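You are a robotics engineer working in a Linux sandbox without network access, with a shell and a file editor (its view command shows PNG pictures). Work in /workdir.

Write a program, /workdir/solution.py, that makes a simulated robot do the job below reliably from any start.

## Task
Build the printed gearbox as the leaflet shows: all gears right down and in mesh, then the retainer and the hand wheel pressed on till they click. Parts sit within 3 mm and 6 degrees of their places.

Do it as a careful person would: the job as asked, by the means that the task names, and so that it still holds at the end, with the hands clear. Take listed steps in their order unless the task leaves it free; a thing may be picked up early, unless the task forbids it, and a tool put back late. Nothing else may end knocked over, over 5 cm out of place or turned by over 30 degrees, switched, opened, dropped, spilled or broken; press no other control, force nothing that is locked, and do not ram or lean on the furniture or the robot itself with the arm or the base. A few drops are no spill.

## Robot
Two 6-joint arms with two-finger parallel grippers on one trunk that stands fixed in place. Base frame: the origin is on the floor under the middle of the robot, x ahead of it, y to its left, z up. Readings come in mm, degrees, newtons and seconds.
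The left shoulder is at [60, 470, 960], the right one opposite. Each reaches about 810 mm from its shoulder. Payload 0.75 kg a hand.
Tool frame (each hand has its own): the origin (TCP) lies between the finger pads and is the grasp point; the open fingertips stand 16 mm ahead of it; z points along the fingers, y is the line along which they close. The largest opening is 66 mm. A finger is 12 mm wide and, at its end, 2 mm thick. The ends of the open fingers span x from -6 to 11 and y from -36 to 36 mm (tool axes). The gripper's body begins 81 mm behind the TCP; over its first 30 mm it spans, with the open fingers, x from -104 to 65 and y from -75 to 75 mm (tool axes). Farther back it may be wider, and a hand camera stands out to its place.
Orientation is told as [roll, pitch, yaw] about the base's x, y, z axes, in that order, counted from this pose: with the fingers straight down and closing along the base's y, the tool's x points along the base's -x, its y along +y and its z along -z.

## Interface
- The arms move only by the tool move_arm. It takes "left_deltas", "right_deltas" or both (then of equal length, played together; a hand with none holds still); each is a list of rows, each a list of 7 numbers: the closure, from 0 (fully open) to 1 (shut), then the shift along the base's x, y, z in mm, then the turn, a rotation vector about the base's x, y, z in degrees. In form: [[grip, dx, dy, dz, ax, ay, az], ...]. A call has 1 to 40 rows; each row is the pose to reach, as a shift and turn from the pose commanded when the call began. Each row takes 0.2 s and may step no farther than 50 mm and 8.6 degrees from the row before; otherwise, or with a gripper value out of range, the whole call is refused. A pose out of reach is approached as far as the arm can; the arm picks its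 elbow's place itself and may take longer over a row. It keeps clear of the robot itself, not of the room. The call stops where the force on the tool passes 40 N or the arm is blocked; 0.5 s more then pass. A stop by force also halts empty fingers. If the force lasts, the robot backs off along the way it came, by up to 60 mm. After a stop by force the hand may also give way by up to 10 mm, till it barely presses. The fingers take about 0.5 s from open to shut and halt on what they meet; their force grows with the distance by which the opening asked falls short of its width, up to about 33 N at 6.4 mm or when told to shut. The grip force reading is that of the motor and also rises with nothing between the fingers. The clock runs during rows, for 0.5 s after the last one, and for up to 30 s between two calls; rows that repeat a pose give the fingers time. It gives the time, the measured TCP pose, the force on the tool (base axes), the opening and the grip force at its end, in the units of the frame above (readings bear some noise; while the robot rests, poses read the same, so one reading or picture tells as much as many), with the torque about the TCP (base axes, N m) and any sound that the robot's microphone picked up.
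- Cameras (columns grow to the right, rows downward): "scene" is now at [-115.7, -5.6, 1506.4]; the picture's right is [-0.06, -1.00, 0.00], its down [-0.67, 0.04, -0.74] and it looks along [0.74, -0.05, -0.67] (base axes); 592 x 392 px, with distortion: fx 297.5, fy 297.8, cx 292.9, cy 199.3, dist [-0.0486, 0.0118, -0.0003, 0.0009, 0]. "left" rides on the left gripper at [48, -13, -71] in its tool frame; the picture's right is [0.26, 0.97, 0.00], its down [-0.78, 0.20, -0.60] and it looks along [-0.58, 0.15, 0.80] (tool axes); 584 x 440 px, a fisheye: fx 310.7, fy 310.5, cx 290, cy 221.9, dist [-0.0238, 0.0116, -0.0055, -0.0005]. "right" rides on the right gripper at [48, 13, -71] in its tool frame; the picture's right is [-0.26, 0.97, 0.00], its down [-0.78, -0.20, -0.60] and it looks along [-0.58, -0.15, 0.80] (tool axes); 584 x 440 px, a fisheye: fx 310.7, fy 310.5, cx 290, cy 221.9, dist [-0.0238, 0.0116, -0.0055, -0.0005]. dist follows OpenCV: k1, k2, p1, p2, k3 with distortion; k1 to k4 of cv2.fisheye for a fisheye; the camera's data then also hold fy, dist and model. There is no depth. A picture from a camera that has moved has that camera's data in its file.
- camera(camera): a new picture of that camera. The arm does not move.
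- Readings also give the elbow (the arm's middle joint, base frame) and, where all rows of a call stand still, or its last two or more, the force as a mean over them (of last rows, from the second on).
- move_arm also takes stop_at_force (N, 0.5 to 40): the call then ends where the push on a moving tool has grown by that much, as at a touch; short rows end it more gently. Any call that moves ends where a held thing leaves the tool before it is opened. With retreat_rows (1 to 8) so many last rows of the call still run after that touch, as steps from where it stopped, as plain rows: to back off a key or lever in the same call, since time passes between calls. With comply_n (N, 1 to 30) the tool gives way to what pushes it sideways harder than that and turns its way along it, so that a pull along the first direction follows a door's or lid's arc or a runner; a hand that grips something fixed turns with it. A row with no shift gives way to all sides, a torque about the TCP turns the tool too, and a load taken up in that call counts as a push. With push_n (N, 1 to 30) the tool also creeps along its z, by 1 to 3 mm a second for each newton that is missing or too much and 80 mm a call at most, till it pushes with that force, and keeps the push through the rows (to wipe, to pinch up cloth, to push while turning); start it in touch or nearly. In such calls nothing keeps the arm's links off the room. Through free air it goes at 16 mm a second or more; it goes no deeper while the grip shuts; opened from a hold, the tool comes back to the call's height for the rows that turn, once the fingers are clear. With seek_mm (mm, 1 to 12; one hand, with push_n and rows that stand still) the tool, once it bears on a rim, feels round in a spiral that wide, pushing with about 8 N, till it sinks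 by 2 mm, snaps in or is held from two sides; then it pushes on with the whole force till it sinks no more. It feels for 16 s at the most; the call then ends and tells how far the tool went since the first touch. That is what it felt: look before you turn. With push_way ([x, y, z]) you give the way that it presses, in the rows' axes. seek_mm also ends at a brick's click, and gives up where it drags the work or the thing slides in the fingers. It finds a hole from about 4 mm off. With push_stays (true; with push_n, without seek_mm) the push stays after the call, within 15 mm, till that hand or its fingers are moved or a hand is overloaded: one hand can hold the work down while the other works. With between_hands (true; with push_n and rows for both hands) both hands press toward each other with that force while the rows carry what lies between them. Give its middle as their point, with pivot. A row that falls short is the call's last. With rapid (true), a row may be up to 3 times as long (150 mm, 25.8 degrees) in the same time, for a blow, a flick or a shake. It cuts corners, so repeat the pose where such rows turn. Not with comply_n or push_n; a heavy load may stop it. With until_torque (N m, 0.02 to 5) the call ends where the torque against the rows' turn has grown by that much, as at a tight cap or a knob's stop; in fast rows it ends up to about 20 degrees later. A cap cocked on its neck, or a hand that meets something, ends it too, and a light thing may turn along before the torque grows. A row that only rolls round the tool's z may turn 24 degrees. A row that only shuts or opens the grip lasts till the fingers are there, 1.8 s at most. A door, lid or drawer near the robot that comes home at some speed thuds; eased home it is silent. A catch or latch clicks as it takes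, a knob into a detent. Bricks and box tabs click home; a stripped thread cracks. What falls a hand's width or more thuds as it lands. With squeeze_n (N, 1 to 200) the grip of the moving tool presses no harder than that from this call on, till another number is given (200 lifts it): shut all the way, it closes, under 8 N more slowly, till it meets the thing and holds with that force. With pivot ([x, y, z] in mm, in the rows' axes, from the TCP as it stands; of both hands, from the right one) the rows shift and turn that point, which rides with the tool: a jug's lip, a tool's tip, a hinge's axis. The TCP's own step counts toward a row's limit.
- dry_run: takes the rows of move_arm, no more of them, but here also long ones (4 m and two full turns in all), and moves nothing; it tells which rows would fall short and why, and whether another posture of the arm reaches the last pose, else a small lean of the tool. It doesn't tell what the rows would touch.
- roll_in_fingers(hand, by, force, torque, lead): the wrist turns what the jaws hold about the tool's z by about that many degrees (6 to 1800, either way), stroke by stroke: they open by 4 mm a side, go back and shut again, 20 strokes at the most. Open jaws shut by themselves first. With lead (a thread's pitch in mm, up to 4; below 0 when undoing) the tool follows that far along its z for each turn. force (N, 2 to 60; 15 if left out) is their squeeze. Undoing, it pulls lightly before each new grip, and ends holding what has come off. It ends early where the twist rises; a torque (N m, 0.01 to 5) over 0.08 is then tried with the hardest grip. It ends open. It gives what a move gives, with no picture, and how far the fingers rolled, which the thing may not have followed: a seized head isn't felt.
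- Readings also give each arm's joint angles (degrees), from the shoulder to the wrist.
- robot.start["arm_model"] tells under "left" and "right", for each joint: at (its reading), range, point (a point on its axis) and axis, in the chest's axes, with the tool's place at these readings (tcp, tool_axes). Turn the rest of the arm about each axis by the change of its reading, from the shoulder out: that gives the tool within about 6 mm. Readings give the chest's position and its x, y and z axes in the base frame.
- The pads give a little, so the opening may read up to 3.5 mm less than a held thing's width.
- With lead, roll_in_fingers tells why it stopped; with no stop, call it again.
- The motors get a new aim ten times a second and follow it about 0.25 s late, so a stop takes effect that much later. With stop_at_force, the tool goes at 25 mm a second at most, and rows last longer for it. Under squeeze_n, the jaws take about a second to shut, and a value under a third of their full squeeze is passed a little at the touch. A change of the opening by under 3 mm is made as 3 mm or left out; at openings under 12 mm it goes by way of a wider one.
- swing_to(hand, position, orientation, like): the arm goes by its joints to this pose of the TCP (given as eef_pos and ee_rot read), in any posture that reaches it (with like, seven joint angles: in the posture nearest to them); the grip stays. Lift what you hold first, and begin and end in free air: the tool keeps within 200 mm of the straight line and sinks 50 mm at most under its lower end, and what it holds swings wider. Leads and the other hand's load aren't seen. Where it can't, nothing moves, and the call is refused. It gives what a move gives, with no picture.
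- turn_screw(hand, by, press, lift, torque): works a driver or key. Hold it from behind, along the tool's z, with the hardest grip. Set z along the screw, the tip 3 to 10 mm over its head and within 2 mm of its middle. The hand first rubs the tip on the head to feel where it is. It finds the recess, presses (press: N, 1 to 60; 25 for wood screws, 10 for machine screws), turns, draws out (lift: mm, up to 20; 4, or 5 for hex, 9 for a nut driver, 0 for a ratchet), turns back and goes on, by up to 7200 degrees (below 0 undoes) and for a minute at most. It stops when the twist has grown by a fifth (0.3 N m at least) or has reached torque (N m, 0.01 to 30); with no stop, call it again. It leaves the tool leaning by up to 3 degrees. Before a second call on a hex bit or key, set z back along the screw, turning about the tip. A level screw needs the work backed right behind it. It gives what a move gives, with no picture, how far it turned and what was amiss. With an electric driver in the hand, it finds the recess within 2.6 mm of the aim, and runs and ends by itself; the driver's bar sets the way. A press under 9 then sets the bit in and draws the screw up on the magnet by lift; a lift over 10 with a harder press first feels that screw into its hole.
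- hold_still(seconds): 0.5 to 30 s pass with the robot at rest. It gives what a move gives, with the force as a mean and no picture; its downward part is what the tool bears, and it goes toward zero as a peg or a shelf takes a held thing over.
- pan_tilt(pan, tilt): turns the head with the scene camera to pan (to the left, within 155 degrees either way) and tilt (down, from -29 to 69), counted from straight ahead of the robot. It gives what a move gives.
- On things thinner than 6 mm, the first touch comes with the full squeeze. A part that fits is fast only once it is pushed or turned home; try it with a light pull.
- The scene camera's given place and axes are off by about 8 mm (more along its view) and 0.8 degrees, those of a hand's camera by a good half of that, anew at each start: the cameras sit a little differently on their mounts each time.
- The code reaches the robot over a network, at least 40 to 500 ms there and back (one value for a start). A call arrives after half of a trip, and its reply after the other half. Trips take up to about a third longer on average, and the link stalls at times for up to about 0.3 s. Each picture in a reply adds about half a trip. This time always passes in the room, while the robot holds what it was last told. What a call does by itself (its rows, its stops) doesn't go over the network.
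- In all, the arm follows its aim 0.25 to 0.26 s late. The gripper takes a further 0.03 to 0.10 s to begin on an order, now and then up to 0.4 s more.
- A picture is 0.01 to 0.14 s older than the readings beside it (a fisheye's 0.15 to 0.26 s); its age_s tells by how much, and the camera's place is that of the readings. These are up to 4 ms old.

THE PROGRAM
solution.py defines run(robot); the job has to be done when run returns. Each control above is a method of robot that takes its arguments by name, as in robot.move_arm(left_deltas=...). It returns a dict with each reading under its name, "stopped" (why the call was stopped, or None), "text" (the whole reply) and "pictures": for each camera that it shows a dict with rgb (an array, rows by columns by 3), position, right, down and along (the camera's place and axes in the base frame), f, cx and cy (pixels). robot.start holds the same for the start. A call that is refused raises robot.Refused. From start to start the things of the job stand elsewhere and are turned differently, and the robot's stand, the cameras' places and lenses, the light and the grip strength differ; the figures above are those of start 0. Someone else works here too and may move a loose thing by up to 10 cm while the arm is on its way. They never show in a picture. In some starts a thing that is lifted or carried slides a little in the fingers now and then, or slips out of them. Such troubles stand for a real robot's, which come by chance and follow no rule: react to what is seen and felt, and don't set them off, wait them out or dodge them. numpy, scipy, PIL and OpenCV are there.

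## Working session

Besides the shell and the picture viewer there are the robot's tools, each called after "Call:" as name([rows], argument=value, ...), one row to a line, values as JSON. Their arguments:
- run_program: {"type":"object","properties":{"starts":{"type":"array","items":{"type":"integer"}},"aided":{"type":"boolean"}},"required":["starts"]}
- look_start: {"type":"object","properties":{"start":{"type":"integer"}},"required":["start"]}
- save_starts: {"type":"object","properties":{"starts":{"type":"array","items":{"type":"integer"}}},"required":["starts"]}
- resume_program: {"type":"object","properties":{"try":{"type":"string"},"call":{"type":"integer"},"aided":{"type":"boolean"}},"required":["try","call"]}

Start 0 reads:
t: 0.0
left_eef_pos: [352.9, 223.9, 1001.5]
left_ee_rot: [0.5, 0.6, -0.1]
left_wrist_force: [-0.4, 0.0, 0.2]
left_wrist_torque: [0.0, 0.04, 0.0]
left_opening: 66.0
left_grasp_force: 0.1
left_joint angles: [40.1, 5.8, 0.0, 94.0, 0.0, 81.0, 39.9]
left_elbow: [129.0, 412.0, 1252.2]
right_eef_pos: [343.0, -697.1, 1061.1]
right_ee_rot: [1.1, 1.3, -0.2]
right_wrist_force: [-0.5, 0.7, -0.1]
right_wrist_torque: [-0.01, -0.04, -0.01]
right_opening: 66.0
right_grasp_force: 0.1
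right_joint angles: [-38.7, 1.8, 0.0, 87.7, 0.0, 92.3, -38.6]
right_elbow: [114.0, -512.9, 1258.1]
chest position: [-0.0, 0.1, 959.8]
chest axes: [[1.0, -0.0004, 0.0], [0.0004, 1.0, 0.0], [0.0, 0.0, 1.0]]
head pan, tilt: [-3.6, 41.9]
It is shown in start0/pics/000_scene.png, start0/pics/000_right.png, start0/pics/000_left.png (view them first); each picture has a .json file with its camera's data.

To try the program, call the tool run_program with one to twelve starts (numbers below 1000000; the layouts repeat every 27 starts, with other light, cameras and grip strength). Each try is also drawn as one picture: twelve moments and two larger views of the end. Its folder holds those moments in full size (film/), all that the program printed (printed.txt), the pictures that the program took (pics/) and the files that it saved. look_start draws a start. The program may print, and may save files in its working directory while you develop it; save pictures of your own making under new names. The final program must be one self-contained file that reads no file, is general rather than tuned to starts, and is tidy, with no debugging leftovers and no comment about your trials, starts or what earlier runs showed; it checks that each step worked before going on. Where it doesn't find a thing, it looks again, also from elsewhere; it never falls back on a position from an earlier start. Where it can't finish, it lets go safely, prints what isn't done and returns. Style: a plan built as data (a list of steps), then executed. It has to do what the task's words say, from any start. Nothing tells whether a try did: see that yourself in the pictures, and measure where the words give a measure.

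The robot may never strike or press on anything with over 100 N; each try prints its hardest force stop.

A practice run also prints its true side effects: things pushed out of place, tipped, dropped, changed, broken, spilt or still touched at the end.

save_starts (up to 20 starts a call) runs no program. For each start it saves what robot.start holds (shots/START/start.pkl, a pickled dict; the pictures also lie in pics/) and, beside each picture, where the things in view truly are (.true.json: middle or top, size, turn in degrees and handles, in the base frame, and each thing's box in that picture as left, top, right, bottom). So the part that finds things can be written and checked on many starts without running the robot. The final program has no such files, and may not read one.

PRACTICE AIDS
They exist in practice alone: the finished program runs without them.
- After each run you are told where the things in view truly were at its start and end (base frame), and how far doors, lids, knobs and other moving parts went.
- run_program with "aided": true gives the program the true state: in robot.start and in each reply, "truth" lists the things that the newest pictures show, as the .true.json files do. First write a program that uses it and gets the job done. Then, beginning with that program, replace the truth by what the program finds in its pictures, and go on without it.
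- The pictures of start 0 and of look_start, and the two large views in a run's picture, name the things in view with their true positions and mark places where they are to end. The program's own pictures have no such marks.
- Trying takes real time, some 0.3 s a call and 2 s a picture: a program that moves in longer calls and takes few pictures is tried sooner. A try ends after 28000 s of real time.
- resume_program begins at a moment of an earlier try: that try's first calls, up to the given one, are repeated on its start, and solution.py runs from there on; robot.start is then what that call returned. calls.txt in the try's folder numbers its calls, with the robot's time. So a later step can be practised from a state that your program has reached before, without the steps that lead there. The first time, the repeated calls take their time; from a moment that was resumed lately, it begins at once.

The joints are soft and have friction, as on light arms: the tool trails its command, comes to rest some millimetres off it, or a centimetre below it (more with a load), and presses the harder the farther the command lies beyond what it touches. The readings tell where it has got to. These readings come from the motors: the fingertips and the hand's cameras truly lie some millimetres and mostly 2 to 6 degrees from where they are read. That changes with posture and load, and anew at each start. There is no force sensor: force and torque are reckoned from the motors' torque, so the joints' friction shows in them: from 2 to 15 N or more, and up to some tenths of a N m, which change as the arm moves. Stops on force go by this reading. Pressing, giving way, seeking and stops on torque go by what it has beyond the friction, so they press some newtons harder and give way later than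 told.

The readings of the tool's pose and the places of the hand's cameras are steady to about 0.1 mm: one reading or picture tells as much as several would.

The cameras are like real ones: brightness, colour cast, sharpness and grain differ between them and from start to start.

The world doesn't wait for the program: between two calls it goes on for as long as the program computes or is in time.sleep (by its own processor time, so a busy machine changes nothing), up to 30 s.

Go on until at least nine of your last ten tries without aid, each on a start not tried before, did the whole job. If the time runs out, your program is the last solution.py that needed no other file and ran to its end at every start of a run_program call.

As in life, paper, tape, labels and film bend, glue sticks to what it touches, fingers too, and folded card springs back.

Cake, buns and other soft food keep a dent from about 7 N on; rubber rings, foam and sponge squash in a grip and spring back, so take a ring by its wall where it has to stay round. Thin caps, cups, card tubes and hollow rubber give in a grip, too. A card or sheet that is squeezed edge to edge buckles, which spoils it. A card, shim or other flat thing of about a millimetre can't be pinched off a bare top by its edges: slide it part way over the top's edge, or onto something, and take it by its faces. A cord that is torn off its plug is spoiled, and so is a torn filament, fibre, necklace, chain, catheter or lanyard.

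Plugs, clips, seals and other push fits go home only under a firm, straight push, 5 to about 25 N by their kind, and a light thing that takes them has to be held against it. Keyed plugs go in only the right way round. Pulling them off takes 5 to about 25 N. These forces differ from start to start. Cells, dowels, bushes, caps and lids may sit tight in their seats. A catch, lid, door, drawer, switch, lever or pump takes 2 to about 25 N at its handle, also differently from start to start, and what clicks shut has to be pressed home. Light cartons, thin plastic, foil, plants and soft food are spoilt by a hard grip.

```bash
cd /workdir; ls -laR . | head -100; cat start0/pics/*.json; nproc; free -g; python3 -c "import cv2, numpy, scipy; print(cv2.__version__, numpy.__version__, scipy.__version__)"
```

```text
.:
total 16
drwxr-xr-x  4 agent agent 4096 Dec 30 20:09 .
drwxr-xr-x 22 root  root  4096 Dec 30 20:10 ..
drwxr-xr-x  2 agent agent 4096 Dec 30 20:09 pics
drwxr-xr-x  3 agent agent 4096 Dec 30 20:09 start0

./pics:
total 8
drwxr-xr-x 2 agent agent 4096 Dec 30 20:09 .
drwxr-xr-x 4 agent agent 4096 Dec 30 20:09 ..

./start0:
total 12
drwxr-xr-x 3 agent agent 4096 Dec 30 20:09 .
drwxr-xr-x 4 agent agent 4096 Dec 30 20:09 ..
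drwxr-xr-x 2 agent agent 4096 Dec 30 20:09 pics

./start0/pics:
total 1024
drwxr-xr-x 2 agent agent   4096 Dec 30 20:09 .
drwxr-xr-x 3 agent agent   4096 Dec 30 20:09 ..
-rw-r--r-- 1 agent agent    271 Jan  1  1970 000_left.json
-rw-r--r-- 1 agent agent 326369 Jan  1  1970 000_left.png
-rw-r--r-- 1 agent agent    275 Jan  1  1970 000_right.json
-rw-r--r-- 1 agent agent 369565 Jan  1  1970 000_right.png
-rw-r--r-- 1 agent agent    274 Jan  1  1970 000_scene.json
-rw-r--r-- 1 agent agent 324217 Jan  1  1970 000_scene.png
{"position": [305.8, 210.9, 1072.3], "right": [-0.2532, 0.9674, 0.0132], "down": [0.7824, 0.1968, 0.5909], "along": [0.569, 0.16, -0.8067], "f": 310.7, "cx": 290.0, "cy": 221.9, "fy": 310.5, "dist": [-0.0238, 0.0116, -0.0055, -0.0005], "model": "fisheye", "age_s": 0.216}{"position": [297.2, -685.2, 1132.3], "right": [0.2591, 0.9657, 0.0139], "down": [0.7884, -0.2198, 0.5745], "along": [0.5579, -0.1379, -0.8183], "f": 310.7, "cx": 290.0, "cy": 221.9, "fy": 310.5, "dist": [-0.0238, 0.0116, -0.0055, -0.0005], "model": "fisheye", "age_s": 0.19}{"position": [-115.7, -5.6, 1506.4], "right": [-0.0625, -0.998, 0.0], "down": [-0.6669, 0.0417, -0.744], "along": [0.7425, -0.0465, -0.6682], "f": 297.5, "cx": 292.9, "cy": 199.3, "fy": 297.8, "dist": [-0.0486, 0.0118, -0.0003, 0.0009, 0], "model": "radial", "age_s": 0.023}2
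               total        used        free      shared  buff/cache   available
Mem:               3           0           3           0           0           3
Swap:              0           0           0
4.12.0 2.3.5 1.16.1
```

View /workdir/start0/pics/000_scene.png

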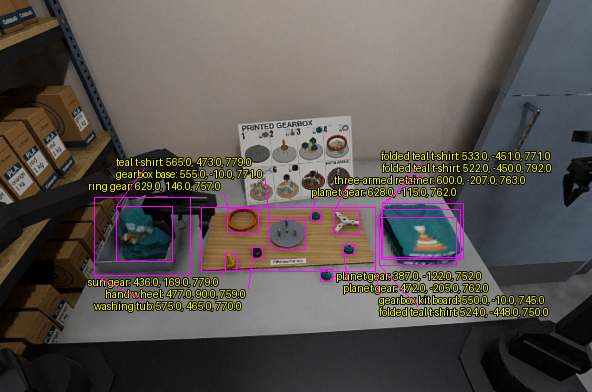

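View /workdir/start0/pics/000_right.png

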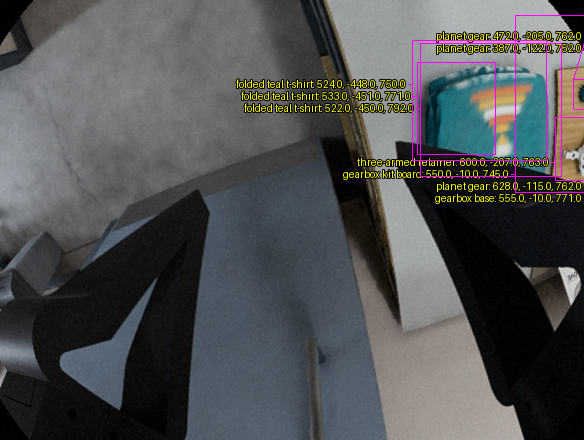

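View /workdir/start0/pics/000_left.png

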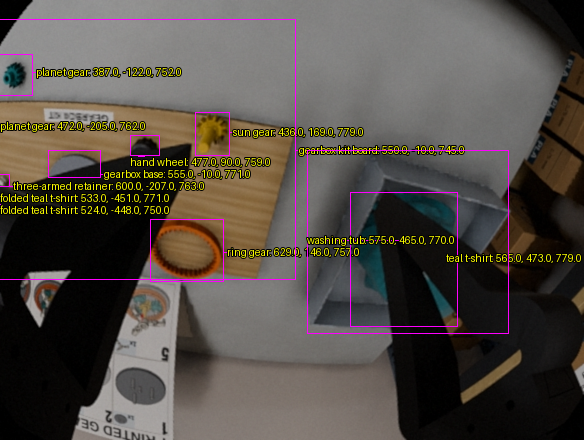

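Call:
save_starts(starts=[0,1,2,3,4,5,6,7,8,9,10,11,12,13,14,15,16,17,18,19])

```text
shots/0: start.pkl, pics/000_scene.true.json, pics/000_right.true.json, pics/000_left.true.json
shots/1: start.pkl, pics/000_scene.true.json, pics/000_right.true.json, pics/000_left.true.json
shots/2: start.pkl, pics/000_scene.true.json, pics/000_right.true.json, pics/000_left.true.json
shots/3: start.pkl, pics/000_scene.true.json, pics/000_right.true.json, pics/000_left.true.json
shots/4: start.pkl, pics/000_scene.true.json, pics/000_right.true.json, pics/000_left.true.json
shots/5: start.pkl, pics/000_scene.true.json, pics/000_right.true.json, pics/000_left.true.json
shots/6: start.pkl, pics/000_scene.true.json, pics/000_right.true.json, pics/000_left.true.json
shots/7: start.pkl, pics/000_scene.true.json, pics/000_right.true.json, pics/000_left.true.json
shots/8: start.pkl, pics/000_scene.true.json, pics/000_right.true.json, pics/000_left.true.json
shots/9: start.pkl, pics/000_scene.true.json, pics/000_right.true.json, pics/000_left.true.json
shots/10: start.pkl, pics/000_scene.true.json, pics/000_right.true.json, pics/000_left.true.json
shots/11: start.pkl, pics/000_scene.true.json, pics/000_right.true.json, pics/000_left.true.json
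shots/12: start.pkl, pics/000_scene.true.json, pics/000_right.true.json, pics/000_left.true.json
shots/13: start.pkl, pics/000_scene.true.json, pics/000_right.true.json, pics/000_left.true.json
shots/14: start.pkl, pics/000_scene.true.json, pics/000_right.true.json, pics/000_left.true.json
shots/15: start.pkl, pics/000_scene.true.json, pics/000_right.true.json, pics/000_left.true.json
shots/16: start.pkl, pics/000_scene.true.json, pics/000_right.true.json, pics/000_left.true.json
shots/17: start.pkl, pics/000_scene.true.json, pics/000_right.true.json, pics/000_left.true.json
shots/18: start.pkl, pics/000_scene.true.json, pics/000_right.true.json, pics/000_left.true.json
shots/19: start.pkl, pics/000_scene.true.json, pics/000_right.true.json, pics/000_left.true.json
```

Call:
look_start(start=1)

```text
t: 0.0
left_eef_pos: [406.1, 295.4, 1070.7]
left_ee_rot: [0.3, 0.7, 0.0]
left_wrist_force: [-0.4, -0.3, 0.0]
left_wrist_torque: [0.0, -0.02, -0.02]
left_opening: 66.0
left_grasp_force: 0.0
left_joint angles: [26.7, 6.1, 0.0, 80.4, 0.0, 94.3, 26.7]
left_elbow: [141.0, 429.1, 1252.0]
right_eef_pos: [367.8, -662.2, 1049.6]
right_ee_rot: [0.8, 1.3, -0.2]
right_wrist_force: [0.0, -0.8, 0.4]
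right_wrist_torque: [-0.01, -0.01, 0.0]
right_opening: 66.0
right_grasp_force: 0.0
right_joint angles: [-31.9, 1.7, 0.0, 89.9, 0.0, 89.9, -31.8]
right_elbow: [118.2, -506.0, 1258.2]
chest position: [-0.1, -0.1, 959.9]
chest axes: [[1.0, -0.0004, 0.0], [0.0004, 1.0, 0.0], [0.0, 0.0, 1.0]]
head pan, tilt: [-11.2, 42.1]
pictures: runs/002_start1/pics/000_scene.png, runs/002_start1/pics/000_right.png, runs/002_start1/pics/000_left.png
```

Call:
save_starts(starts=[20,21,22,23,24,25,26,27,28,29,30,31,32,33,34,35,36,37,38,39])

```text
shots/20: start.pkl, pics/000_scene.true.json, pics/000_right.true.json, pics/000_left.true.json
shots/21: start.pkl, pics/000_scene.true.json, pics/000_right.true.json, pics/000_left.true.json
shots/22: start.pkl, pics/000_scene.true.json, pics/000_right.true.json, pics/000_left.true.json
shots/23: start.pkl, pics/000_scene.true.json, pics/000_right.true.json, pics/000_left.true.json
shots/24: start.pkl, pics/000_scene.true.json, pics/000_right.true.json, pics/000_left.true.json
shots/25: start.pkl, pics/000_scene.true.json, pics/000_right.true.json, pics/000_left.true.json
shots/26: start.pkl, pics/000_scene.true.json, pics/000_right.true.json, pics/000_left.true.json
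shots/27: start.pkl, pics/000_scene.true.json, pics/000_right.true.json, pics/000_left.true.json
shots/28: start.pkl, pics/000_scene.true.json, pics/000_right.true.json, pics/000_left.true.json
shots/29: start.pkl, pics/000_scene.true.json, pics/000_right.true.json, pics/000_left.true.json
shots/30: start.pkl, pics/000_scene.true.json, pics/000_right.true.json, pics/000_left.true.json
shots/31: start.pkl, pics/000_scene.true.json, pics/000_right.true.json, pics/000_left.true.json
shots/32: start.pkl, pics/000_scene.true.json, pics/000_right.true.json, pics/000_left.true.json
shots/33: start.pkl, pics/000_scene.true.json, pics/000_right.true.json, pics/000_left.true.json
shots/34: start.pkl, pics/000_scene.true.json, pics/000_right.true.json, pics/000_left.true.json
shots/35: start.pkl, pics/000_scene.true.json, pics/000_right.true.json, pics/000_left.true.json
shots/36: start.pkl, pics/000_scene.true.json, pics/000_right.true.json, pics/000_left.true.json
shots/37: start.pkl, pics/000_scene.true.json, pics/000_right.true.json, pics/000_left.true.json
shots/38: start.pkl, pics/000_scene.true.json, pics/000_right.true.json, pics/000_left.true.json
shots/39: start.pkl, pics/000_scene.true.json, pics/000_right.true.json, pics/000_left.true.json
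```

```bash
cd /workdir; cat shots/0/pics/000_scene.true.json; echo; python3 -c "
import pickle
s=pickle.load(open('shots/0/start.pkl','rb'))
for k,v in s.items():
    if k=='pictures':
        for c,p in v.items():
            print(c,{a:(b if a!='rgb' else b.shape) for a,b in p.items()})
    else: print(k,repr(v))
"; ls -R shots/0
```

```text
{"time_s": 0.0, "things": [{"name": "sun gear", "centre": [436.0, 169.0, 779.0], "size": [34.0, 34.0, 58.0], "yaw": -7.0, "tilt": 0, "foot_top_z": [750.0, 808.0], "box": [225, 253, 236, 271]}, {"name": "planet gear", "centre": [387.0, -122.0, 752.0], "size": [34.0, 34.0, 24.0], "yaw": -24.0, "tilt": 0, "foot_top_z": [740.0, 764.0], "box": [320, 269, 332, 281]}, {"name": "planet gear", "centre": [472.0, -205.0, 762.0], "size": [34.0, 34.0, 24.0], "yaw": -73.0, "tilt": 0, "foot_top_z": [750.0, 774.0], "box": [343, 244, 354, 254]}, {"name": "planet gear", "centre": [628.0, -115.0, 762.0], "size": [34.0, 34.0, 24.0], "yaw": -56.0, "tilt": 0, "foot_top_z": [750.0, 774.0], "box": [311, 211, 321, 221]}, {"name": "ring gear", "centre": [629.0, 146.0, 757.0], "size": [108.0, 108.0, 14.0], "yaw": -101.0, "tilt": 0, "foot_top_z": [750.0, 764.0], "box": [227, 208, 258, 232]}, {"name": "three-armed retainer", "centre": [600.0, -207.0, 763.0], "size": [100.0, 86.0, 26.0], "yaw": -70.0, "tilt": 0, "foot_top_z": [750.0, 775.0], "box": [334, 211, 359, 234]}, {"name": "hand wheel", "centre": [477.0, 90.0, 759.0], "size": [34.0, 34.0, 19.0], "yaw": -55.0, "tilt": 0, "foot_top_z": [750.0, 769.0], "box": [252, 247, 262, 258]}, {"name": "gearbox base", "centre": [555.0, -10.0, 771.0], "size": [122.0, 122.0, 42.0], "yaw": -90.0, "tilt": 0, "foot_top_z": [750.0, 792.0], "box": [269, 219, 305, 249]}, {"name": "teal t-shirt", "centre": [565.0, 473.0, 779.0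], "corners": [[498.0, 365.0, 748.0], [665.0, 445.0, 750.0], [632.0, 568.0, 754.0], [480.0, 512.0, 754.0]], "top_z": 872.0, "own_corners": [[561.0, 393.0, 746.0], [542.0, 469.0, 745.0], [664.0, 490.0, 745.0], [492.0, 413.0, 747.0]], "lies_open": 0.17, "neck": [618.0, 564.0, 745.0], "box": [116, 206, 172, 261]}, {"name": "gearbox kit board", "centre": [550.0, -10.0, 745.0], "size": [540.0, 250.0, 10.0], "yaw": -90.0, "tilt": 0, "foot_top_z": [740.0, 750.0], "box": [201, 207, 375, 271]}, {"name": "washing tub", "centre": [575.0, 465.0, 770.0], "size": [288.0, 218.0, 60.0], "yaw": 0.0, "tilt": 0, "foot_top_z": [740.0, 800.0], "box": [94, 197, 190, 275]}, {"name": "folded teal t-shirt", "centre": [522.0, -450.0, 792.0], "size": [215.0, 244.0, 21.0], "yaw": -90.0, "tilt": 0, "foot_top_z": [781.0, 802.0], "box": [382, 203, 463, 257]}, {"name": "folded teal t-shirt", "centre": [533.0, -451.0, 771.0], "size": [215.0, 244.0, 21.0], "yaw": -89.0, "tilt": 0, "foot_top_z": [759.0, 783.0], "box": [381, 209, 460, 259]}, {"name": "folded teal t-shirt", "centre": [524.0, -448.0, 750.0], "size": [215.0, 244.0, 21.0], "yaw": -91.0, "tilt": 0, "foot_top_z": [738.0, 762.0], "box": [379, 217, 456, 265]}]}
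stopped None
text 't: 0.0\nleft_eef_pos: [352.9, 223.9, 1001.5]\nleft_ee_rot: [0.5, 0.6, -0.1]\nleft_wrist_force: [-0.4, 0.0, 0.2]\nleft_wrist_torque: [0.0, 0.04, 0.0]\nleft_opening: 66.0\nleft_grasp_force: 0.1\nleft_joint angles: [40.1, 5.8, 0.0, 94.0, 0.0, 81.0, 39.9]\nleft_elbow: [129.0, 412.0, 1252.2]\nright_eef_pos: [343.0, -697.1, 1061.1]\nright_ee_rot: [1.1, 1.3, -0.2]\nright_wrist_force: [-0.5, 0.7, -0.1]\nright_wrist_torque: [-0.01, -0.04, -0.01]\nright_opening: 66.0\nright_grasp_force: 0.1\nright_joint angles: [-38.7, 1.8, 0.0, 87.7, 0.0, 92.3, -38.6]\nright_elbow: [114.0, -512.9, 1258.1]\nchest position: [-0.0, 0.1, 959.8]\nchest axes: [[1.0, -0.0004, 0.0], [0.0004, 1.0, 0.0], [0.0, 0.0, 1.0]]\nhead pan, tilt: [-3.6, 41.9]'
t 0.0
left_eef_pos [352.9, 223.9, 1001.5]
left_ee_rot [0.5, 0.6, -0.1]
left_wrist_force [-0.4, 0.0, 0.2]
left_wrist_torque [0.0, 0.04, 0.0]
left_opening 66.0
left_grasp_force 0.1
left_joint angles [40.1, 5.8, 0.0, 94.0, 0.0, 81.0, 39.9]
left_elbow [129.0, 412.0, 1252.2]
right_eef_pos [343.0, -697.1, 1061.1]
right_ee_rot [1.1, 1.3, -0.2]
right_wrist_force [-0.5, 0.7, -0.1]
right_wrist_torque [-0.01, -0.04, -0.01]
right_opening 66.0
right_grasp_force 0.1
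right_joint angles [-38.7, 1.8, 0.0, 87.7, 0.0, 92.3, -38.6]
right_elbow [114.0, -512.9, 1258.1]
chest position [-0.0, 0.1, 959.8]
chest axes [[1.0, -0.0004, 0.0], [0.0004, 1.0, 0.0], [0.0, 0.0, 1.0]]
head pan, tilt [-3.6, 41.9]
scene {'position': array([-115.7,   -5.6, 1506.4]), 'right': array([-0.0625, -0.998 ,  0.    ]), 'down': array([-0.6669,  0.0417, -0.744 ]), 'along': array([ 0.7425, -0.0465, -0.6682]), 'f': 297.5, 'cx': 292.9, 'cy': 199.3, 'fy': 297.8, 'dist': array([-0.0486,  0.0118, -0.0003,  0.0009,  0.    ]), 'model': 'radial', 'age_s': 0.023, 'rgb': (392, 592, 3)}
right {'position': array([ 297.2, -685.2, 1132.3]), 'right': array([0.2591, 0.9657, 0.0139]), 'down': array([ 0.7884, -0.2198,  0.5745]), 'along': array([ 0.5579, -0.1379, -0.8183]), 'f': 310.7, 'cx': 290.0, 'cy': 221.9, 'fy': 310.5, 'dist': array([-0.0238,  0.0116, -0.0055, -0.0005]), 'model': 'fisheye', 'age_s': 0.19, 'rgb': (440, 584, 3)}
left {'position': array([ 305.8,  210.9, 1072.3]), 'right': array([-0.2532,  0.9674,  0.0132]), 'down': array([0.7824, 0.1968, 0.5909]), 'along': array([ 0.569 ,  0.16  , -0.8067]), 'f': 310.7, 'cx': 290.0, 'cy': 221.9, 'fy': 310.5, 'dist': array([-0.0238,  0.0116, -0.0055, -0.0005]), 'model': 'fisheye', 'age_s': 0.216, 'rgb': (440, 584, 3)}
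arm_model {'left': {'at': [40.06, 5.8, 0.0, 94.03, -0.01, 81.0, 39.9], 'range': [[-175.0, 175.0], [-104.0, 70.0], [0.0, 0.0], [2.0, 178.0], [-175.0, 175.0], [-105.0, 126.0], [-175.0, 175.0]], 'point': [[60.0, 470.0, -48.1], [60.0, 470.0, 0.0], [60.0, 470.0, 0.0], [128.5, 412.4, 292.5], [279.4, 285.5, 258.3], [354.8, 222.1, 241.2], [353.6, 223.1, 136.5]], 'axis': [[0.0, 0.0, -1.0], [0.6436, 0.7654, 0.0], [0.0, 0.0, 0.0], [0.6436, 0.7654, 0.0], [-0.7541, 0.6342, 0.1707], [0.6436, 0.7653, 0.0003], [0.0108, -0.0094, 0.9999]], 'slides': [False, False, False, False, False, False, False], 'tcp': [352.7, 224.0, 41.5], 'tool_axes': [[-0.9999, 0.0021, 0.0101], [0.0022, 1.0, 0.0094], [-0.01, 0.0094, -0.9999]]}, 'right': {'at': [-38.71, 1.79, 0.0, 87.67, -0.01, 92.25, -38.62], 'range': [[-175.0, 175.0], [-104.0, 70.0], [0.0, 0.0], [2.0, 178.0], [-175.0, 175.0], [-105.0, 126.0], [-175.0, 175.0]], 'point': [[60.0, -470.0, -48.0], [60.0, -470.0, 0.0], [60.0, -470.0, 0.0], [113.8, -513.1, 298.0], [269.8, -638.2, 299.9], [347.9, -700.7, 300.8], [345.4, -698.8, 196.1]], 'axis': [[0.0, 0.0, 1.0], [0.6254, 0.7803, 0.0], [0.0, 0.0, 0.0], [0.6254, 0.7803, 0.0], [0.7803, -0.6254, 0.0094], [0.6254, 0.7803, -0.0001], [-0.0234, 0.0186, -0.9996]], 'slides': [False, False, False, False, False, False, False], 'tcp': [343.3, -697.0, 101.1], 'tool_axes': [[-0.9997, 0.0022, 0.0227], [0.0027, 0.9998, 0.0186], [-0.0226, 0.0186, -0.9996]]}}
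shots/0:
pics
start.pkl

shots/0/pics:
000_left.json
000_left.png
000_left.true.json
000_right.json
000_right.png
000_right.true.json
000_scene.json
000_scene.png
000_scene.true.json
```

```bash
cd /workdir; python3 -c "
import json
for s in range(40):
    t=json.load(open(f'shots/{s}/pics/000_scene.true.json'))['things']
    print('---',s)
    print('  '+' | '.join(f\"{x['name'][:12]} {[int(v) for v in x['centre']]} {[int(v) for v in x.get('size',[])]} y{x.get('yaw')} t{x.get('tilt')}\" for x in t if any(k in x['name'] for k in ['gear','retainer','wheel'])))
    print('  others:',[(x['name'],[int(v) for v in x['centre']]) for x in t if not any(k in x['name'] for k in ['gear','retainer','wheel'])])
" | head -90
```

```text
--- 0
  sun gear [436, 169, 779] [34, 34, 58] y-7.0 t0 | planet gear [387, -122, 752] [34, 34, 24] y-24.0 t0 | planet gear [472, -205, 762] [34, 34, 24] y-73.0 t0 | planet gear [628, -115, 762] [34, 34, 24] y-56.0 t0 | ring gear [629, 146, 757] [108, 108, 14] y-101.0 t0 | three-armed  [600, -207, 763] [100, 86, 26] y-70.0 t0 | hand wheel [477, 90, 759] [34, 34, 19] y-55.0 t0 | gearbox base [555, -10, 771] [122, 122, 42] y-90.0 t0 | gearbox kit  [550, -10, 745] [540, 250, 10] y-90.0 t0
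  others: [('teal t-shirt', [565, 473, 779]), ('washing tub', [575, 465, 770]), ('folded teal t-shirt', [522, -450, 792]), ('folded teal t-shirt', [533, -451, 771]), ('folded teal t-shirt', [524, -448, 750])]
--- 1
  sun gear [407, 220, 769] [34, 34, 58] y-25.0 t0 | planet gear [406, -37, 757] [34, 34, 24] y81.0 t18 | planet gear [472, -155, 762] [34, 34, 24] y-73.0 t0 | planet gear [628, -65, 762] [34, 34, 24] y-56.0 t0 | ring gear [596, 201, 757] [108, 108, 14] y78.0 t0 | three-armed  [600, -157, 763] [100, 86, 26] y-70.0 t0 | hand wheel [471, 181, 759] [34, 34, 19] y-136.0 t0 | gearbox base [555, 40, 771] [122, 122, 42] y-90.0 t0 | gearbox kit  [550, 40, 745] [540, 250, 10] y-90.0 t0
  others: [('folded teal t-shirt', [522, -400, 792]), ('teal t-shirt', [565, 523, 779]), ('folded teal t-shirt', [533, -401, 771]), ('washing tub', [575, 515, 770]), ('folded teal t-shirt', [524, -398, 750])]
--- 2
  sun gear [439, 141, 779] [34, 34, 58] y22.0 t0 | planet gear [384, -176, 752] [34, 34, 24] y31.0 t0 | planet gear [472, -255, 762] [34, 34, 24] y-73.0 t0 | planet gear [628, -165, 762] [34, 34, 24] y-56.0 t0 | ring gear [581, 100, 757] [108, 108, 14] y86.0 t0 | three-armed  [600, -257, 763] [100, 86, 26] y-70.0 t0 | hand wheel [476, 76, 759] [34, 34, 19] y-113.0 t0 | gearbox base [555, -60, 771] [122, 122, 42] y-90.0 t0 | gearbox kit  [550, -60, 745] [540, 250, 10] y-90.0 t0
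  others: [('teal t-shirt', [565, 423, 779])]
--- 3
  sun gear [437, 183, 779] [34, 34, 58] y179.0 t0 | planet gear [405, -97, 752] [34, 34, 24] y91.0 t0 | planet gear [472, -205, 762] [34, 34, 24] y-73.0 t0 | planet gear [628, -115, 762] [34, 34, 24] y-56.0 t0 | ring gear [606, 140, 757] [108, 108, 14] y-78.0 t0 | three-armed  [600, -206, 763] [100, 86, 26] y-70.0 t0 | hand wheel [503, 115, 759] [34, 34, 19] y8.0 t0 | gearbox base [555, -10, 771] [122, 122, 42] y-90.0 t0 | gearbox kit  [550, -10, 745] [540, 250, 10] y-90.0 t0
  others: [('folded teal t-shirt', [522, -450, 792]), ('teal t-shirt', [565, 474, 779]), ('folded teal t-shirt', [533, -451, 771]), ('washing tub', [575, 465, 770]), ('folded teal t-shirt', [525, -447, 750])]
--- 4
  sun gear [472, 145, 779] [34, 34, 58] y-79.0 t0 | planet gear [375, -169, 752] [34, 34, 24] y71.0 t0 | planet gear [472, -255, 762] [34, 34, 24] y-73.0 t0 | planet gear [628, -165, 762] [34, 34, 24] y-56.0 t0 | ring gear [620, 154, 757] [108, 108, 14] y-177.0 t0 | three-armed  [600, -257, 763] [100, 86, 26] y-70.0 t0 | hand wheel [433, 87, 759] [34, 34, 19] y127.0 t0 | gearbox base [555, -60, 771] [122, 122, 42] y-90.0 t0 | gearbox kit  [550, -60, 745] [540, 250, 10] y-90.0 t0
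  others: [('teal t-shirt', [565, 423, 779]), ('folded teal t-shirt', [522, -500, 792]), ('washing tub', [575, 415, 770]), ('folded teal t-shirt', [533, -501, 771]), ('folded teal t-shirt', [524, -498, 750])]
--- 5
  sun gear [402, 118, 773] [34, 34, 58] y-120.0 t18 | planet gear [429, -155, 762] [34, 34, 24] y93.0 t0 | planet gear [472, -255, 762] [34, 34, 24] y-73.0 t0 | planet gear [628, -165, 762] [34, 34, 24] y-56.0 t0 | ring gear [631, 107, 757] [108, 108, 14] y-8.0 t0 | three-armed  [600, -257, 763] [100, 86, 26] y-70.0 t0 | hand wheel [495, 62, 759] [34, 34, 19] y101.0 t0 | gearbox base [555, -60, 771] [122, 122, 42] y-90.0 t0 | gearbox kit  [550, -60, 745] [540, 250, 10] y-90.0 t0
  others: [('folded teal t-shirt', [522, -500, 792]), ('folded teal t-shirt', [533, -501, 771]), ('folded teal t-shirt', [524, -498, 750])]
--- 6
  sun gear [472, 145, 779] [34, 34, 58] y-79.0 t0 | planet gear [407, -176, 752] [34, 34, 24] y-172.0 t0 | planet gear [472, -255, 762] [34, 34, 24] y-73.0 t0 | planet gear [628, -165, 762] [34, 34, 24] y-56.0 t0 | ring gear [599, 147, 757] [108, 108, 14] y-84.0 t0 | three-armed  [600, -257, 763] [100, 86, 26] y-70.0 t0 | hand wheel [416, 77, 756] [34, 34, 19] y-147.0 t27 | gearbox base [555, -60, 771] [122, 122, 42] y-90.0 t0 | gearbox kit  [550, -60, 745] [540, 250, 10] y-90.0 t0
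  others: [('folded teal t-shirt', [522, -500, 792]), ('folded teal t-shirt', [533, -501, 771]), ('folded teal t-shirt', [524, -498, 750]), ('teal t-shirt', [565, 423, 779])]
--- 7
  sun gear [352, 129, 752] [34, 34, 58] y-46.0 t104 | planet gear [475, -175, 762] [34, 34, 24] y-90.0 t0 | planet gear [472, -255, 762] [34, 34, 24] y-73.0 t0 | planet gear [628, -165, 762] [34, 34, 24] y-56.0 t0 | ring gear [621, 87, 757] [108, 108, 14] y25.0 t0 | three-armed  [600, -256, 763] [100, 86, 26] y-70.0 t0 | hand wheel [427, 55, 759] [34, 34, 19] y147.0 t0 | gearbox base [555, -60, 771] [122, 122, 42] y-90.0 t0 | gearbox kit  [550, -60, 745] [540, 250, 10] y-90.0 t0
  others: [('folded teal t-shirt', [522, -500, 792]), ('folded teal t-shirt', [533, -501, 771]), ('folded teal t-shirt', [525, -497, 750])]
--- 8
  sun gear [472, 145, 779] [34, 34, 58] y-79.0 t0 | planet gear [413, -167, 758] [34, 34, 24] y143.0 t24 | planet gear [472, -255, 762] [34, 34, 24] y-73.0 t0 | planet gear [628, -165, 762] [34, 34, 24] y-56.0 t0 | ring gear [620, 150, 757] [108, 108, 14] y-34.0 t0 | three-armed  [600, -257, 763] [100, 86, 26] y-70.0 t0 | hand wheel [429, 84, 759] [34, 34, 19] y35.0 t0 | gearbox base [555, -60, 771] [122, 122, 42] y-90.0 t0 | gearbox kit  [550, -60, 745] [540, 250, 10] y-90.0 t0
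  others: [('folded teal t-shirt', [522, -500, 792]), ('folded teal t-shirt', [533, -501, 771]), ('folded teal t-shirt', [524, -498, 750]), ('teal t-shirt', [565, 423, 779]), ('washing tub', [575, 415, 770])]
--- 9
  sun gear [472, 145, 779] [34, 34, 58] y-79.0 t0 | planet gear [416, -136, 759] [34, 34, 24] y-21.0 t29 | planet gear [472, -255, 762] [34, 34, 24] y-73.0 t0 | planet gear [628, -165, 762] [34, 34, 24] y-56.0 t0 | ring gear [590, 120, 757] [108, 108, 14] y-86.0 t0 | three-armed  [600, -257, 763] [100, 86, 26] y-70.0 t0 | hand wheel [414, 95, 756] [34, 34, 19] y-168.0 t25 | gearbox base [555, -60, 771] [122, 122, 42] y-90.0 t0 | gearbox kit  [550, -60, 745] [540, 250, 10] y-90.0 t0
  others: []
--- 10
  sun gear [477, 114, 779] [34, 34, 58] y-4.0 t0 | planet gear [439, -171, 762] [34, 34, 24] y76.0 t0 | planet gear [474, -241, 762] [34, 34, 24] y20.0 t0 | planet gear [628, -165, 762] [34, 34, 24] y-56.0 t0 | ring gear [571, 110, 757] [108, 108, 14] y80.0 t0 | three-armed  [600, -257, 763] [100, 86, 26] y-70.0 t0 | hand wheel [478, 58, 759] [34, 34, 19] y-90.0 t0 | gearbox base [555, -60, 771] [122, 122, 42] y-90.0 t0 | gearbox kit  [550, -60, 745] [540, 250, 10] y-90.0 t0
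  others: [('folded teal t-shirt', [522, -500, 792]), ('folded teal t-shirt', [533, -501, 771]), ('teal t-shirt', [565, 423, 779]), ('folded teal t-shirt', [524, -498, 750]), ('washing tub', [575, 415, 770])]
--- 11
  sun gear [452, 124, 779] [34, 34, 58] y-84.0 t0 | planet gear [373, -165, 752] [34, 34, 24] y155.0 t0 | planet gear [445, -255, 762] [34, 34, 24] y2.0 t0 | planet gear [628, -165, 762] [34, 34, 24] y-56.0 t0 | ring gear [613, 106, 757] [108, 108, 14] y167.0 t0 | three-armed  [605, -277, 763] [100, 86, 26] y171.0 t0 | hand wheel [437, 55, 759] [34, 34, 19] y31.0 t0 | gearbox base [555, -60, 771] [122, 122, 42] y-90.0 t0
  others: [('folded teal t-shirt', [522, -500, 792]), ('folded teal t-shirt', [533, -501, 771]), ('folded teal t-shirt', [525, -497, 750])]
--- 12
  sun gear [403, 238, 773] [34, 34, 58] y-41.0 t20 | planet gear [442, -74, 762] [34, 34, 24] y-126.0 t0 | planet gear [459, -163, 762] [34, 34, 24] y-41.0 t0 | planet gear [628, -65, 762] [34, 34, 24] y-56.0 t0 | ring gear [609, 230, 757] [108, 108, 14] y125.0 t0 | three-armed  [600, -156, 763] [100, 86, 26] y-70.0 t0 | hand wheel [491, 186, 759] [34, 34, 19] y120.0 t0 | gearbox base [555, 40, 771] [122, 122, 42] y-90.0 t0 | gearbox kit  [550, 40, 745] [540, 250, 10] y-90.0 t0
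  others: [('folded teal t-shirt', [522, -400, 792]), ('teal t-shirt', [565, 524, 779]), ('folded teal t-shirt', [533, -401, 771]), ('folded teal t-shirt', [525, -397, 750])]
--- 13
  sun gear [442, 246, 779] [34, 34, 58] y-65.0 t0 | planet gear [446, -93, 762] [34, 34, 24] y-35.0 t0 | planet gear [472, -155, 762] [34, 34, 24] y-73.0 t0 | planet gear [628, -65, 762] [34, 34, 24] y-56.0 t0 | ring gear [610, 256, 757] [108, 108, 14] y10.0 t0 | three-armed  [600, -157, 763] [100, 86, 26] y-70.0 t0 | hand wheel [418, 173, 757] [34, 34, 19] y31.0 t31 | gearbox base [555, 40, 771] [122, 122, 42] y-90.0 t0 | gearbox kit  [550, 40, 745] [540, 250, 10] y-90.0 t0
  others: [('folded teal t-shirt', [522, -400, 792]), ('folded teal t-shirt', [533, -401, 771]), ('teal t-shirt', [565, 523, 779]), ('folded teal t-shirt', [524, -398, 750]), ('washing tub', [575, 515, 770])]
--- 14
  sun gear [449, 134, 779] [34, 34, 58] y-145.0 t0 | planet gear [427, -126, 762] [34, 34, 24] y100.0 t0 | planet gear [468, -270, 762] [34, 34, 24] y164.0 t0 | planet gear [628, -165, 762] [34, 34, 24] y-56.0 t0 | ring gear [610, 140, 757] [108, 108, 14] y109.0 t0 | three-armed  [600, -257, 763] [100, 86, 26] y-70.0 t0 | hand wheel [441, 37, 759] [34, 34, 19] y-47.0 t0 | gearbox base [555, -60, 771] [122, 122, 42] y-90.0 t0 | gearbox kit  [550, -60, 745] [540, 250, 10] y-90.0 t0
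  others: [('teal t-shirt', [565, 423, 779]), ('washing tub', [575, 415, 770])]
--- 15
  sun gear [402, 103, 773] [34, 34, 58] y-131.0 t19 | planet gear [487, -165, 762] [34, 34, 24] y-71.0 t0 | planet gear [472, -255, 762] [34, 34, 24] y-73.0 t0 | planet gear [628, -165, 762] [34, 34, 24] y-56.0 t0 | ring gear [590, 120, 757] [108, 108, 14] y-86.0 t0 | three-armed  [600, -256, 763] [100, 86, 26] y-70.0 t0 | hand wheel [478, 58, 759] [34, 34, 19] y-90.0 t0 | gearbox base [555, -60, 771] [122, 122, 42] y-90.0 t0 | gearbox kit  [550, -60, 745] [540, 250, 10] y-90.0 t0
  others: [('teal t-shirt', [565, 424, 779]), ('washing tub', [575, 415, 770])]
--- 16
  sun gear [404, 158, 769] [34, 34, 58] y-60.0 t0 | planet gear [417, -124, 759] [34, 34, 24] y124.0 t32 | planet gear [472, -205, 762] [34, 34, 24] y-73.0 t0 | planet gear [628, -115, 762] [34, 34, 24] y-56.0 t0 | ring gear [595, 125, 757] [108, 108, 14] y96.0 t0 | three-armed  [600, -207, 763] [100, 86, 26] y-70.0 t0 | hand wheel [478, 108, 759] [34, 34, 19] y-90.0 t0 | gearbox base [555, -10, 771] [122, 122, 42] y-90.0 t0 | gearbox kit  [550, -10, 745] [540, 250, 10] y-90.0 t0
  others: [('teal t-shirt', [565, 473, 779]), ('folded teal t-shirt', [522, -450, 792]), ('washing tub', [575, 465, 770]), ('folded teal t-shirt', [533, -451, 771]), ('folded teal t-shirt', [524, -448, 750])]
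--- 17
  sun gear [484, 160, 779] [34, 34, 58] y4.0 t0 | planet gear [406, -90, 757] [34, 34, 24] y55.0 t18 | planet gear [472, -205, 762] [34, 34, 24] y-73.0 t0 | planet gear [628, -115, 762] [34, 34, 24] y-56.0 t0 | ring gear [606, 163, 757] [108, 108, 14] y46.0 t0 | three-armed  [600, -207, 763] [100, 86, 26] y-70.0 t0 | hand wheel [417, 132, 756] [34, 34, 19] y-149.0 t29 | gearbox base [555, -10, 771] [122, 122, 42] y-90.0 t0 | gearbox kit  [550, -10, 745] [540, 250, 10] y-90.0 t0
  others: [('folded teal t-shirt', [522, -450, 792]), ('folded teal t-shirt', [533, -451, 771]), ('folded teal t-shirt', [524, -448, 750]), ('teal t-shirt', [565, 473, 779])]
--- 18
  sun gear [355, 154, 752] [34, 34, 58] y-50.0 t104 | planet gear [436, -180, 762] [34, 34, 24] y-136.0 t0 | planet gear [472, -255, 762] [34, 34, 24] y-73.0 t0 | planet gear [628, -165, 762] [34, 34, 24] y-56.0 t0 | ring gear [584, 154, 757] [108, 108, 14] y-109.0 t0 | three-armed  [600, -257, 763] [100, 86, 26] y-70.0 t0 | hand wheel [461, 88, 759] [34, 34, 19] y56.0 t0 | gearbox base [555, -60, 771] [122, 122, 42] y-90.0 t0 | gearbox kit  [550, -60, 745] [540, 250, 10] y-90.0 t0
  others: [('folded teal t-shirt', [522, -500, 792]), ('folded teal t-shirt', [533, -501, 771]), ('folded teal t-shirt', [524, -498, 750]), ('teal t-shirt', [565, 423, 779]), ('washing tub', [575, 415, 770])]
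--- 19
  sun gear [472, 145, 779] [34, 34, 58] y-79.0 t0 | planet gear [413, -167, 758] [34, 34, 24] y36.0 t24 | planet gear [415, -255, 758] [34, 34, 24] y-176.0 t27 | planet gear [619, -156, 762] [34, 34, 24] y-18.0 t0 | ring gear [625, 162, 757] [108, 108, 14] y83.0 t0 | three-armed  [600, -257, 763] [100, 86, 26] y-70.0 t0 | hand wheel [468, 70, 759] [34, 34, 19] y-81.0 t0 | gearbox base [555, -60, 771] [122, 122, 42] y-90.0 t0 | gearbox kit  [550, -60, 745] [540, 250, 10] y-90.0 t0
  others: [('teal t-shirt', [565, 423, 779]), ('washing tub', [575, 415, 770]), ('folded teal t-shirt', [522, -500, 792]), ('folded teal t-shirt', [533, -501, 771]), ('folded teal t-shirt', [524, -498, 750])]
--- 20
  sun gear [455, 131, 779] [34, 34, 58] y135.0 t0 | planet gear [475, -175, 762] [34, 34, 24] y-90.0 t0 | planet gear [472, -255, 762] [34, 34, 24] y-73.0 t0 | planet gear [628, -165, 762] [34, 34, 24] y-56.0 t0 | ring gear [580, 85, 757] [108, 108, 14] y-178.0 t0 | three-armed  [600, -257, 763] [100, 86, 26] y-70.0 t0 | hand wheel [478, 58, 759] [34, 34, 19] y-90.0 t0 | gearbox base [555, -60, 771] [122, 122, 42] y-90.0 t0 | gearbox kit  [550, -60, 745] [540, 250, 10] y-90.0 t0
  others: [('teal t-shirt', [565, 423, 779])]
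--- 21
  sun gear [472, 245, 779] [34, 34, 58] y-79.0 t0 | planet gear [475, -75, 762] [34, 34, 24] y-90.0 t0 | planet gear [472, -155, 762] [34, 34, 24] y-73.0 t0 | planet gear [628, -65, 762] [34, 34, 24] y-56.0 t0 | ring gear [577, 245, 757] [108, 108, 14] y-111.0 t0 | three-armed  [600, -157, 763] [100, 86, 26] y-70.0 t0 | hand wheel [448, 172, 759] [34, 34, 19] y-14.0 t0 | gearbox base [555, 40, 771] [122, 122, 42] y-90.0 t0 | gearbox kit  [550, 40, 745] [540, 250, 10] y-90.0 t0
  others: [('teal t-shirt', [565, 523, 779]), ('washing tub', [575, 515, 770]), ('folded teal t-shirt', [522, -400, 792]), ('folded teal t-shirt', [533, -401, 771]), ('folded teal t-shirt', [524, -398, 750])]
--- 22
  sun gear [466, 118, 779] [34, 34, 58] y-79.0 t0 | planet gear [395, -142, 752] [34, 34, 24] y145.0 t0 | planet gear [414, -242, 758] [34, 34, 24] y132.0 t26 | planet gear [628, -165, 762] [34, 34, 24] y-56.0 t0 | ring gear [599, 158, 757] [108, 108, 14] y-155.0 t0 | three-armed  [600, -257, 763] [100, 86, 26] y-70.0 t0 | hand wheel [451, 49, 759] [34, 34, 19] y-10.0 t0 | gearbox base [555, -60, 771] [122, 122, 42] y-90.0 t0 | gearbox kit  [550, -60, 745] [540, 250, 10] y-90.0 t0
  others: []
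--- 23
  sun gear [444, 110, 779] [34, 34, 58] y23.0 t0 | planet gear [397, -150, 752] [34, 34, 24] y-88.0 t0 | planet gear [472, -255, 762] [34, 34, 24] y-73.0 t0 | planet gear [628, -165, 762] [34, 34, 24] y-56.0 t0 | ring gear [571, 91, 757] [108, 108, 14] y5.0 t0 | three-armed  [600, -257, 763] [100, 86, 26] y-70.0 t0 | hand wheel [478, 58, 759] [34, 34, 19] y-90.0 t0 | gearbox base [555, -60, 771] [122, 122, 42] y-90.0 t0 | gearbox kit  [550, -60, 745] [540, 250, 10] y-90.0 t0
  others: []
--- 24
  sun gear [439, 93, 779] [34, 34, 58] y138.0 t0 | planet gear [442, -141, 762] [34, 34, 24] y32.0 t0 | planet gear [472, -255, 762] [34, 34, 24] y-73.0 t0 | planet gear [628, -165, 762] [34, 34, 24] y-56.0 t0 | ring gear [625, 92, 757] [108, 108, 14] y89.0 t0 | three-armed  [600, -256, 763] [100, 86, 26] y-70.0 t0 | hand wheel [496, 73, 759] [34, 34, 19] y-169.0 t0 | gearbox base [555, -60, 771] [122, 122, 42] y-90.0 t0 | gearbox kit  [550, -60, 745] [540, 250, 10] y-90.0 t0
  others: [('folded teal t-shirt', [522, -500, 792]), ('folded teal t-shirt', [533, -501, 771]), ('folded teal t-shirt', [525, -497, 750]), ('teal t-shirt', [565, 424, 779])]
--- 25
  sun gear [399, 246, 769] [34, 34, 58] y-41.0 t0 | planet gear [427, -83, 762] [34, 34, 24] y-175.0 t0 | planet gear [439, -156, 762] [34, 34, 24] y72.0 t0 | planet gear [628, -65, 762] [34, 34, 24] y-56.0 t0 | ring gear [590, 220, 757] [108, 108, 14] y-86.0 t0 | three-armed  [600, -157, 763] [100, 86, 26] y-70.0 t0 | hand wheel [476, 203, 759] [34, 34, 19] y93.0 t0 | gearbox base [555, 40, 771] [122, 122, 42] y-90.0 t0 | gearbox kit  [550, 40, 745] [540, 250, 10] y-90.0 t0
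  others: [('teal t-shirt', [565, 523, 779]), ('washing tub', [575, 515, 770])]
--- 26
  sun gear [398, 150, 769] [34, 34, 58] y84.0 t0 | planet gear [405, -120, 752] [34, 34, 24] y-56.0 t0 | planet gear [429, -268, 762] [34, 34, 24] y-83.0 t0 | planet gear [628, -165, 762] [34, 34, 24] y-56.0 t0 | ring gear [598, 139, 757] [108, 108, 14] y136.0 t0 | three-armed  [600, -256, 763] [100, 86, 26] y-70.0 t0 | hand wheel [454, 29, 759] [34, 34, 19] y124.0 t0 | gearbox base [555, -60, 771] [122, 122, 42] y-90.0 t0 | gearbox kit  [550, -60, 745] [540, 250, 10] y-90.0 t0
  others: [('teal t-shirt', [565, 424, 779]), ('washing tub', [575, 415, 770])]
--- 27
  sun gear [436, 169, 779] [34, 34, 58] y-7.0 t0 | planet gear [387, -122, 752] [34, 34, 24] y-24.0 t0 | planet gear [472, -205, 762] [34, 34, 24] y-73.0 t0 | planet gear [628, -115, 762] [34, 34, 24] y-56.0 t0 | ring gear [629, 146, 757] [108, 108, 14] y-101.0 t0 | three-armed  [600, -207, 763] [100, 86, 26] y-70.0 t0 | hand wheel [477, 90, 759] [34, 34, 19] y-55.0 t0 | gearbox base [555, -10, 771] [122, 122, 42] y-90.0 t0 | gearbox kit  [550, -10, 745] [540, 250, 10] y-90.0 t0
  others: [('folded teal t-shirt', [522, -450, 792]), ('folded teal t-shirt', [533, -451, 771]), ('folded teal t-shirt', [524, -448, 750])]
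--- 28
  sun gear [407, 220, 769] [34, 34, 58] y-25.0 t0 | planet gear [406, -37, 757] [34, 34, 24] y81.0 t18 | planet gear [472, -155, 762] [34, 34, 24] y-73.0 t0 | planet gear [628, -65, 762] [34, 34, 24] y-56.0 t0 | ring gear [596, 201, 757] [108, 108, 14] y78.0 t0 | three-armed  [600, -157, 763] [100, 86, 26] y-70.0 t0 | hand wheel [471, 181, 759] [34, 34, 19] y-136.0 t0 | gearbox base [555, 40, 771] [122, 122, 42] y-90.0 t0 | gearbox kit  [550, 40, 745] [540, 250, 10] y-90.0 t0
  others: [('folded teal t-shirt', [522, -400, 792]), ('folded teal t-shirt', [533, -401, 771])]
--- 29
  sun gear [439, 141, 779] [34, 34, 58] y22.0 t0 | planet gear [384, -176, 752] [34, 34, 24] y31.0 t0 | planet gear [472, -255, 762] [34, 34, 24] y-73.0 t0 | planet gear [628, -165, 762] [34, 34, 24] y-56.0 t0 | ring gear [581, 100, 757] [108, 108, 14] y86.0 t0 | three-armed  [600, -257, 763] [100, 86, 26] y-70.0 t0 | hand wheel [476, 76, 759] [34, 34, 19] y-113.0 t0 | gearbox base [555, -60, 771] [122, 122, 42] y-90.0 t0 | gearbox kit  [550, -60, 745] [540, 250, 10] y-90.0 t0
  others: []Exception ignored on flushing sys.stdout:
BrokenPipeError: [Errno 32] Broken pipe
```

```bash
cd /workdir; mkdir -p v; python3 -c "
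import cv2, numpy as np
ims=[cv2.imread(f'shots/{s}/pics/000_scene.png') for s in range(12)]
print([i.shape for i in ims])
rows=[np.hstack(ims[i:i+3]) for i in range(0,12,3)]
cv2.imwrite('v/m0.png',np.vstack(rows))
im=cv2.imread('shots/0/pics/000_scene.png')[105:290,190:390]
cv2.imwrite('v/z0.png',cv2.resize(im,None,fx=6,fy=6,interpolation=cv2.INTER_CUBIC))
"
```

```text
[(392, 592, 3), (392, 592, 3), (392, 592, 3), (392, 592, 3), (392, 592, 3), (392, 592, 3), (392, 592, 3), (392, 592, 3), (392, 592, 3), (392, 592, 3), (392, 592, 3), (392, 592, 3)]
```

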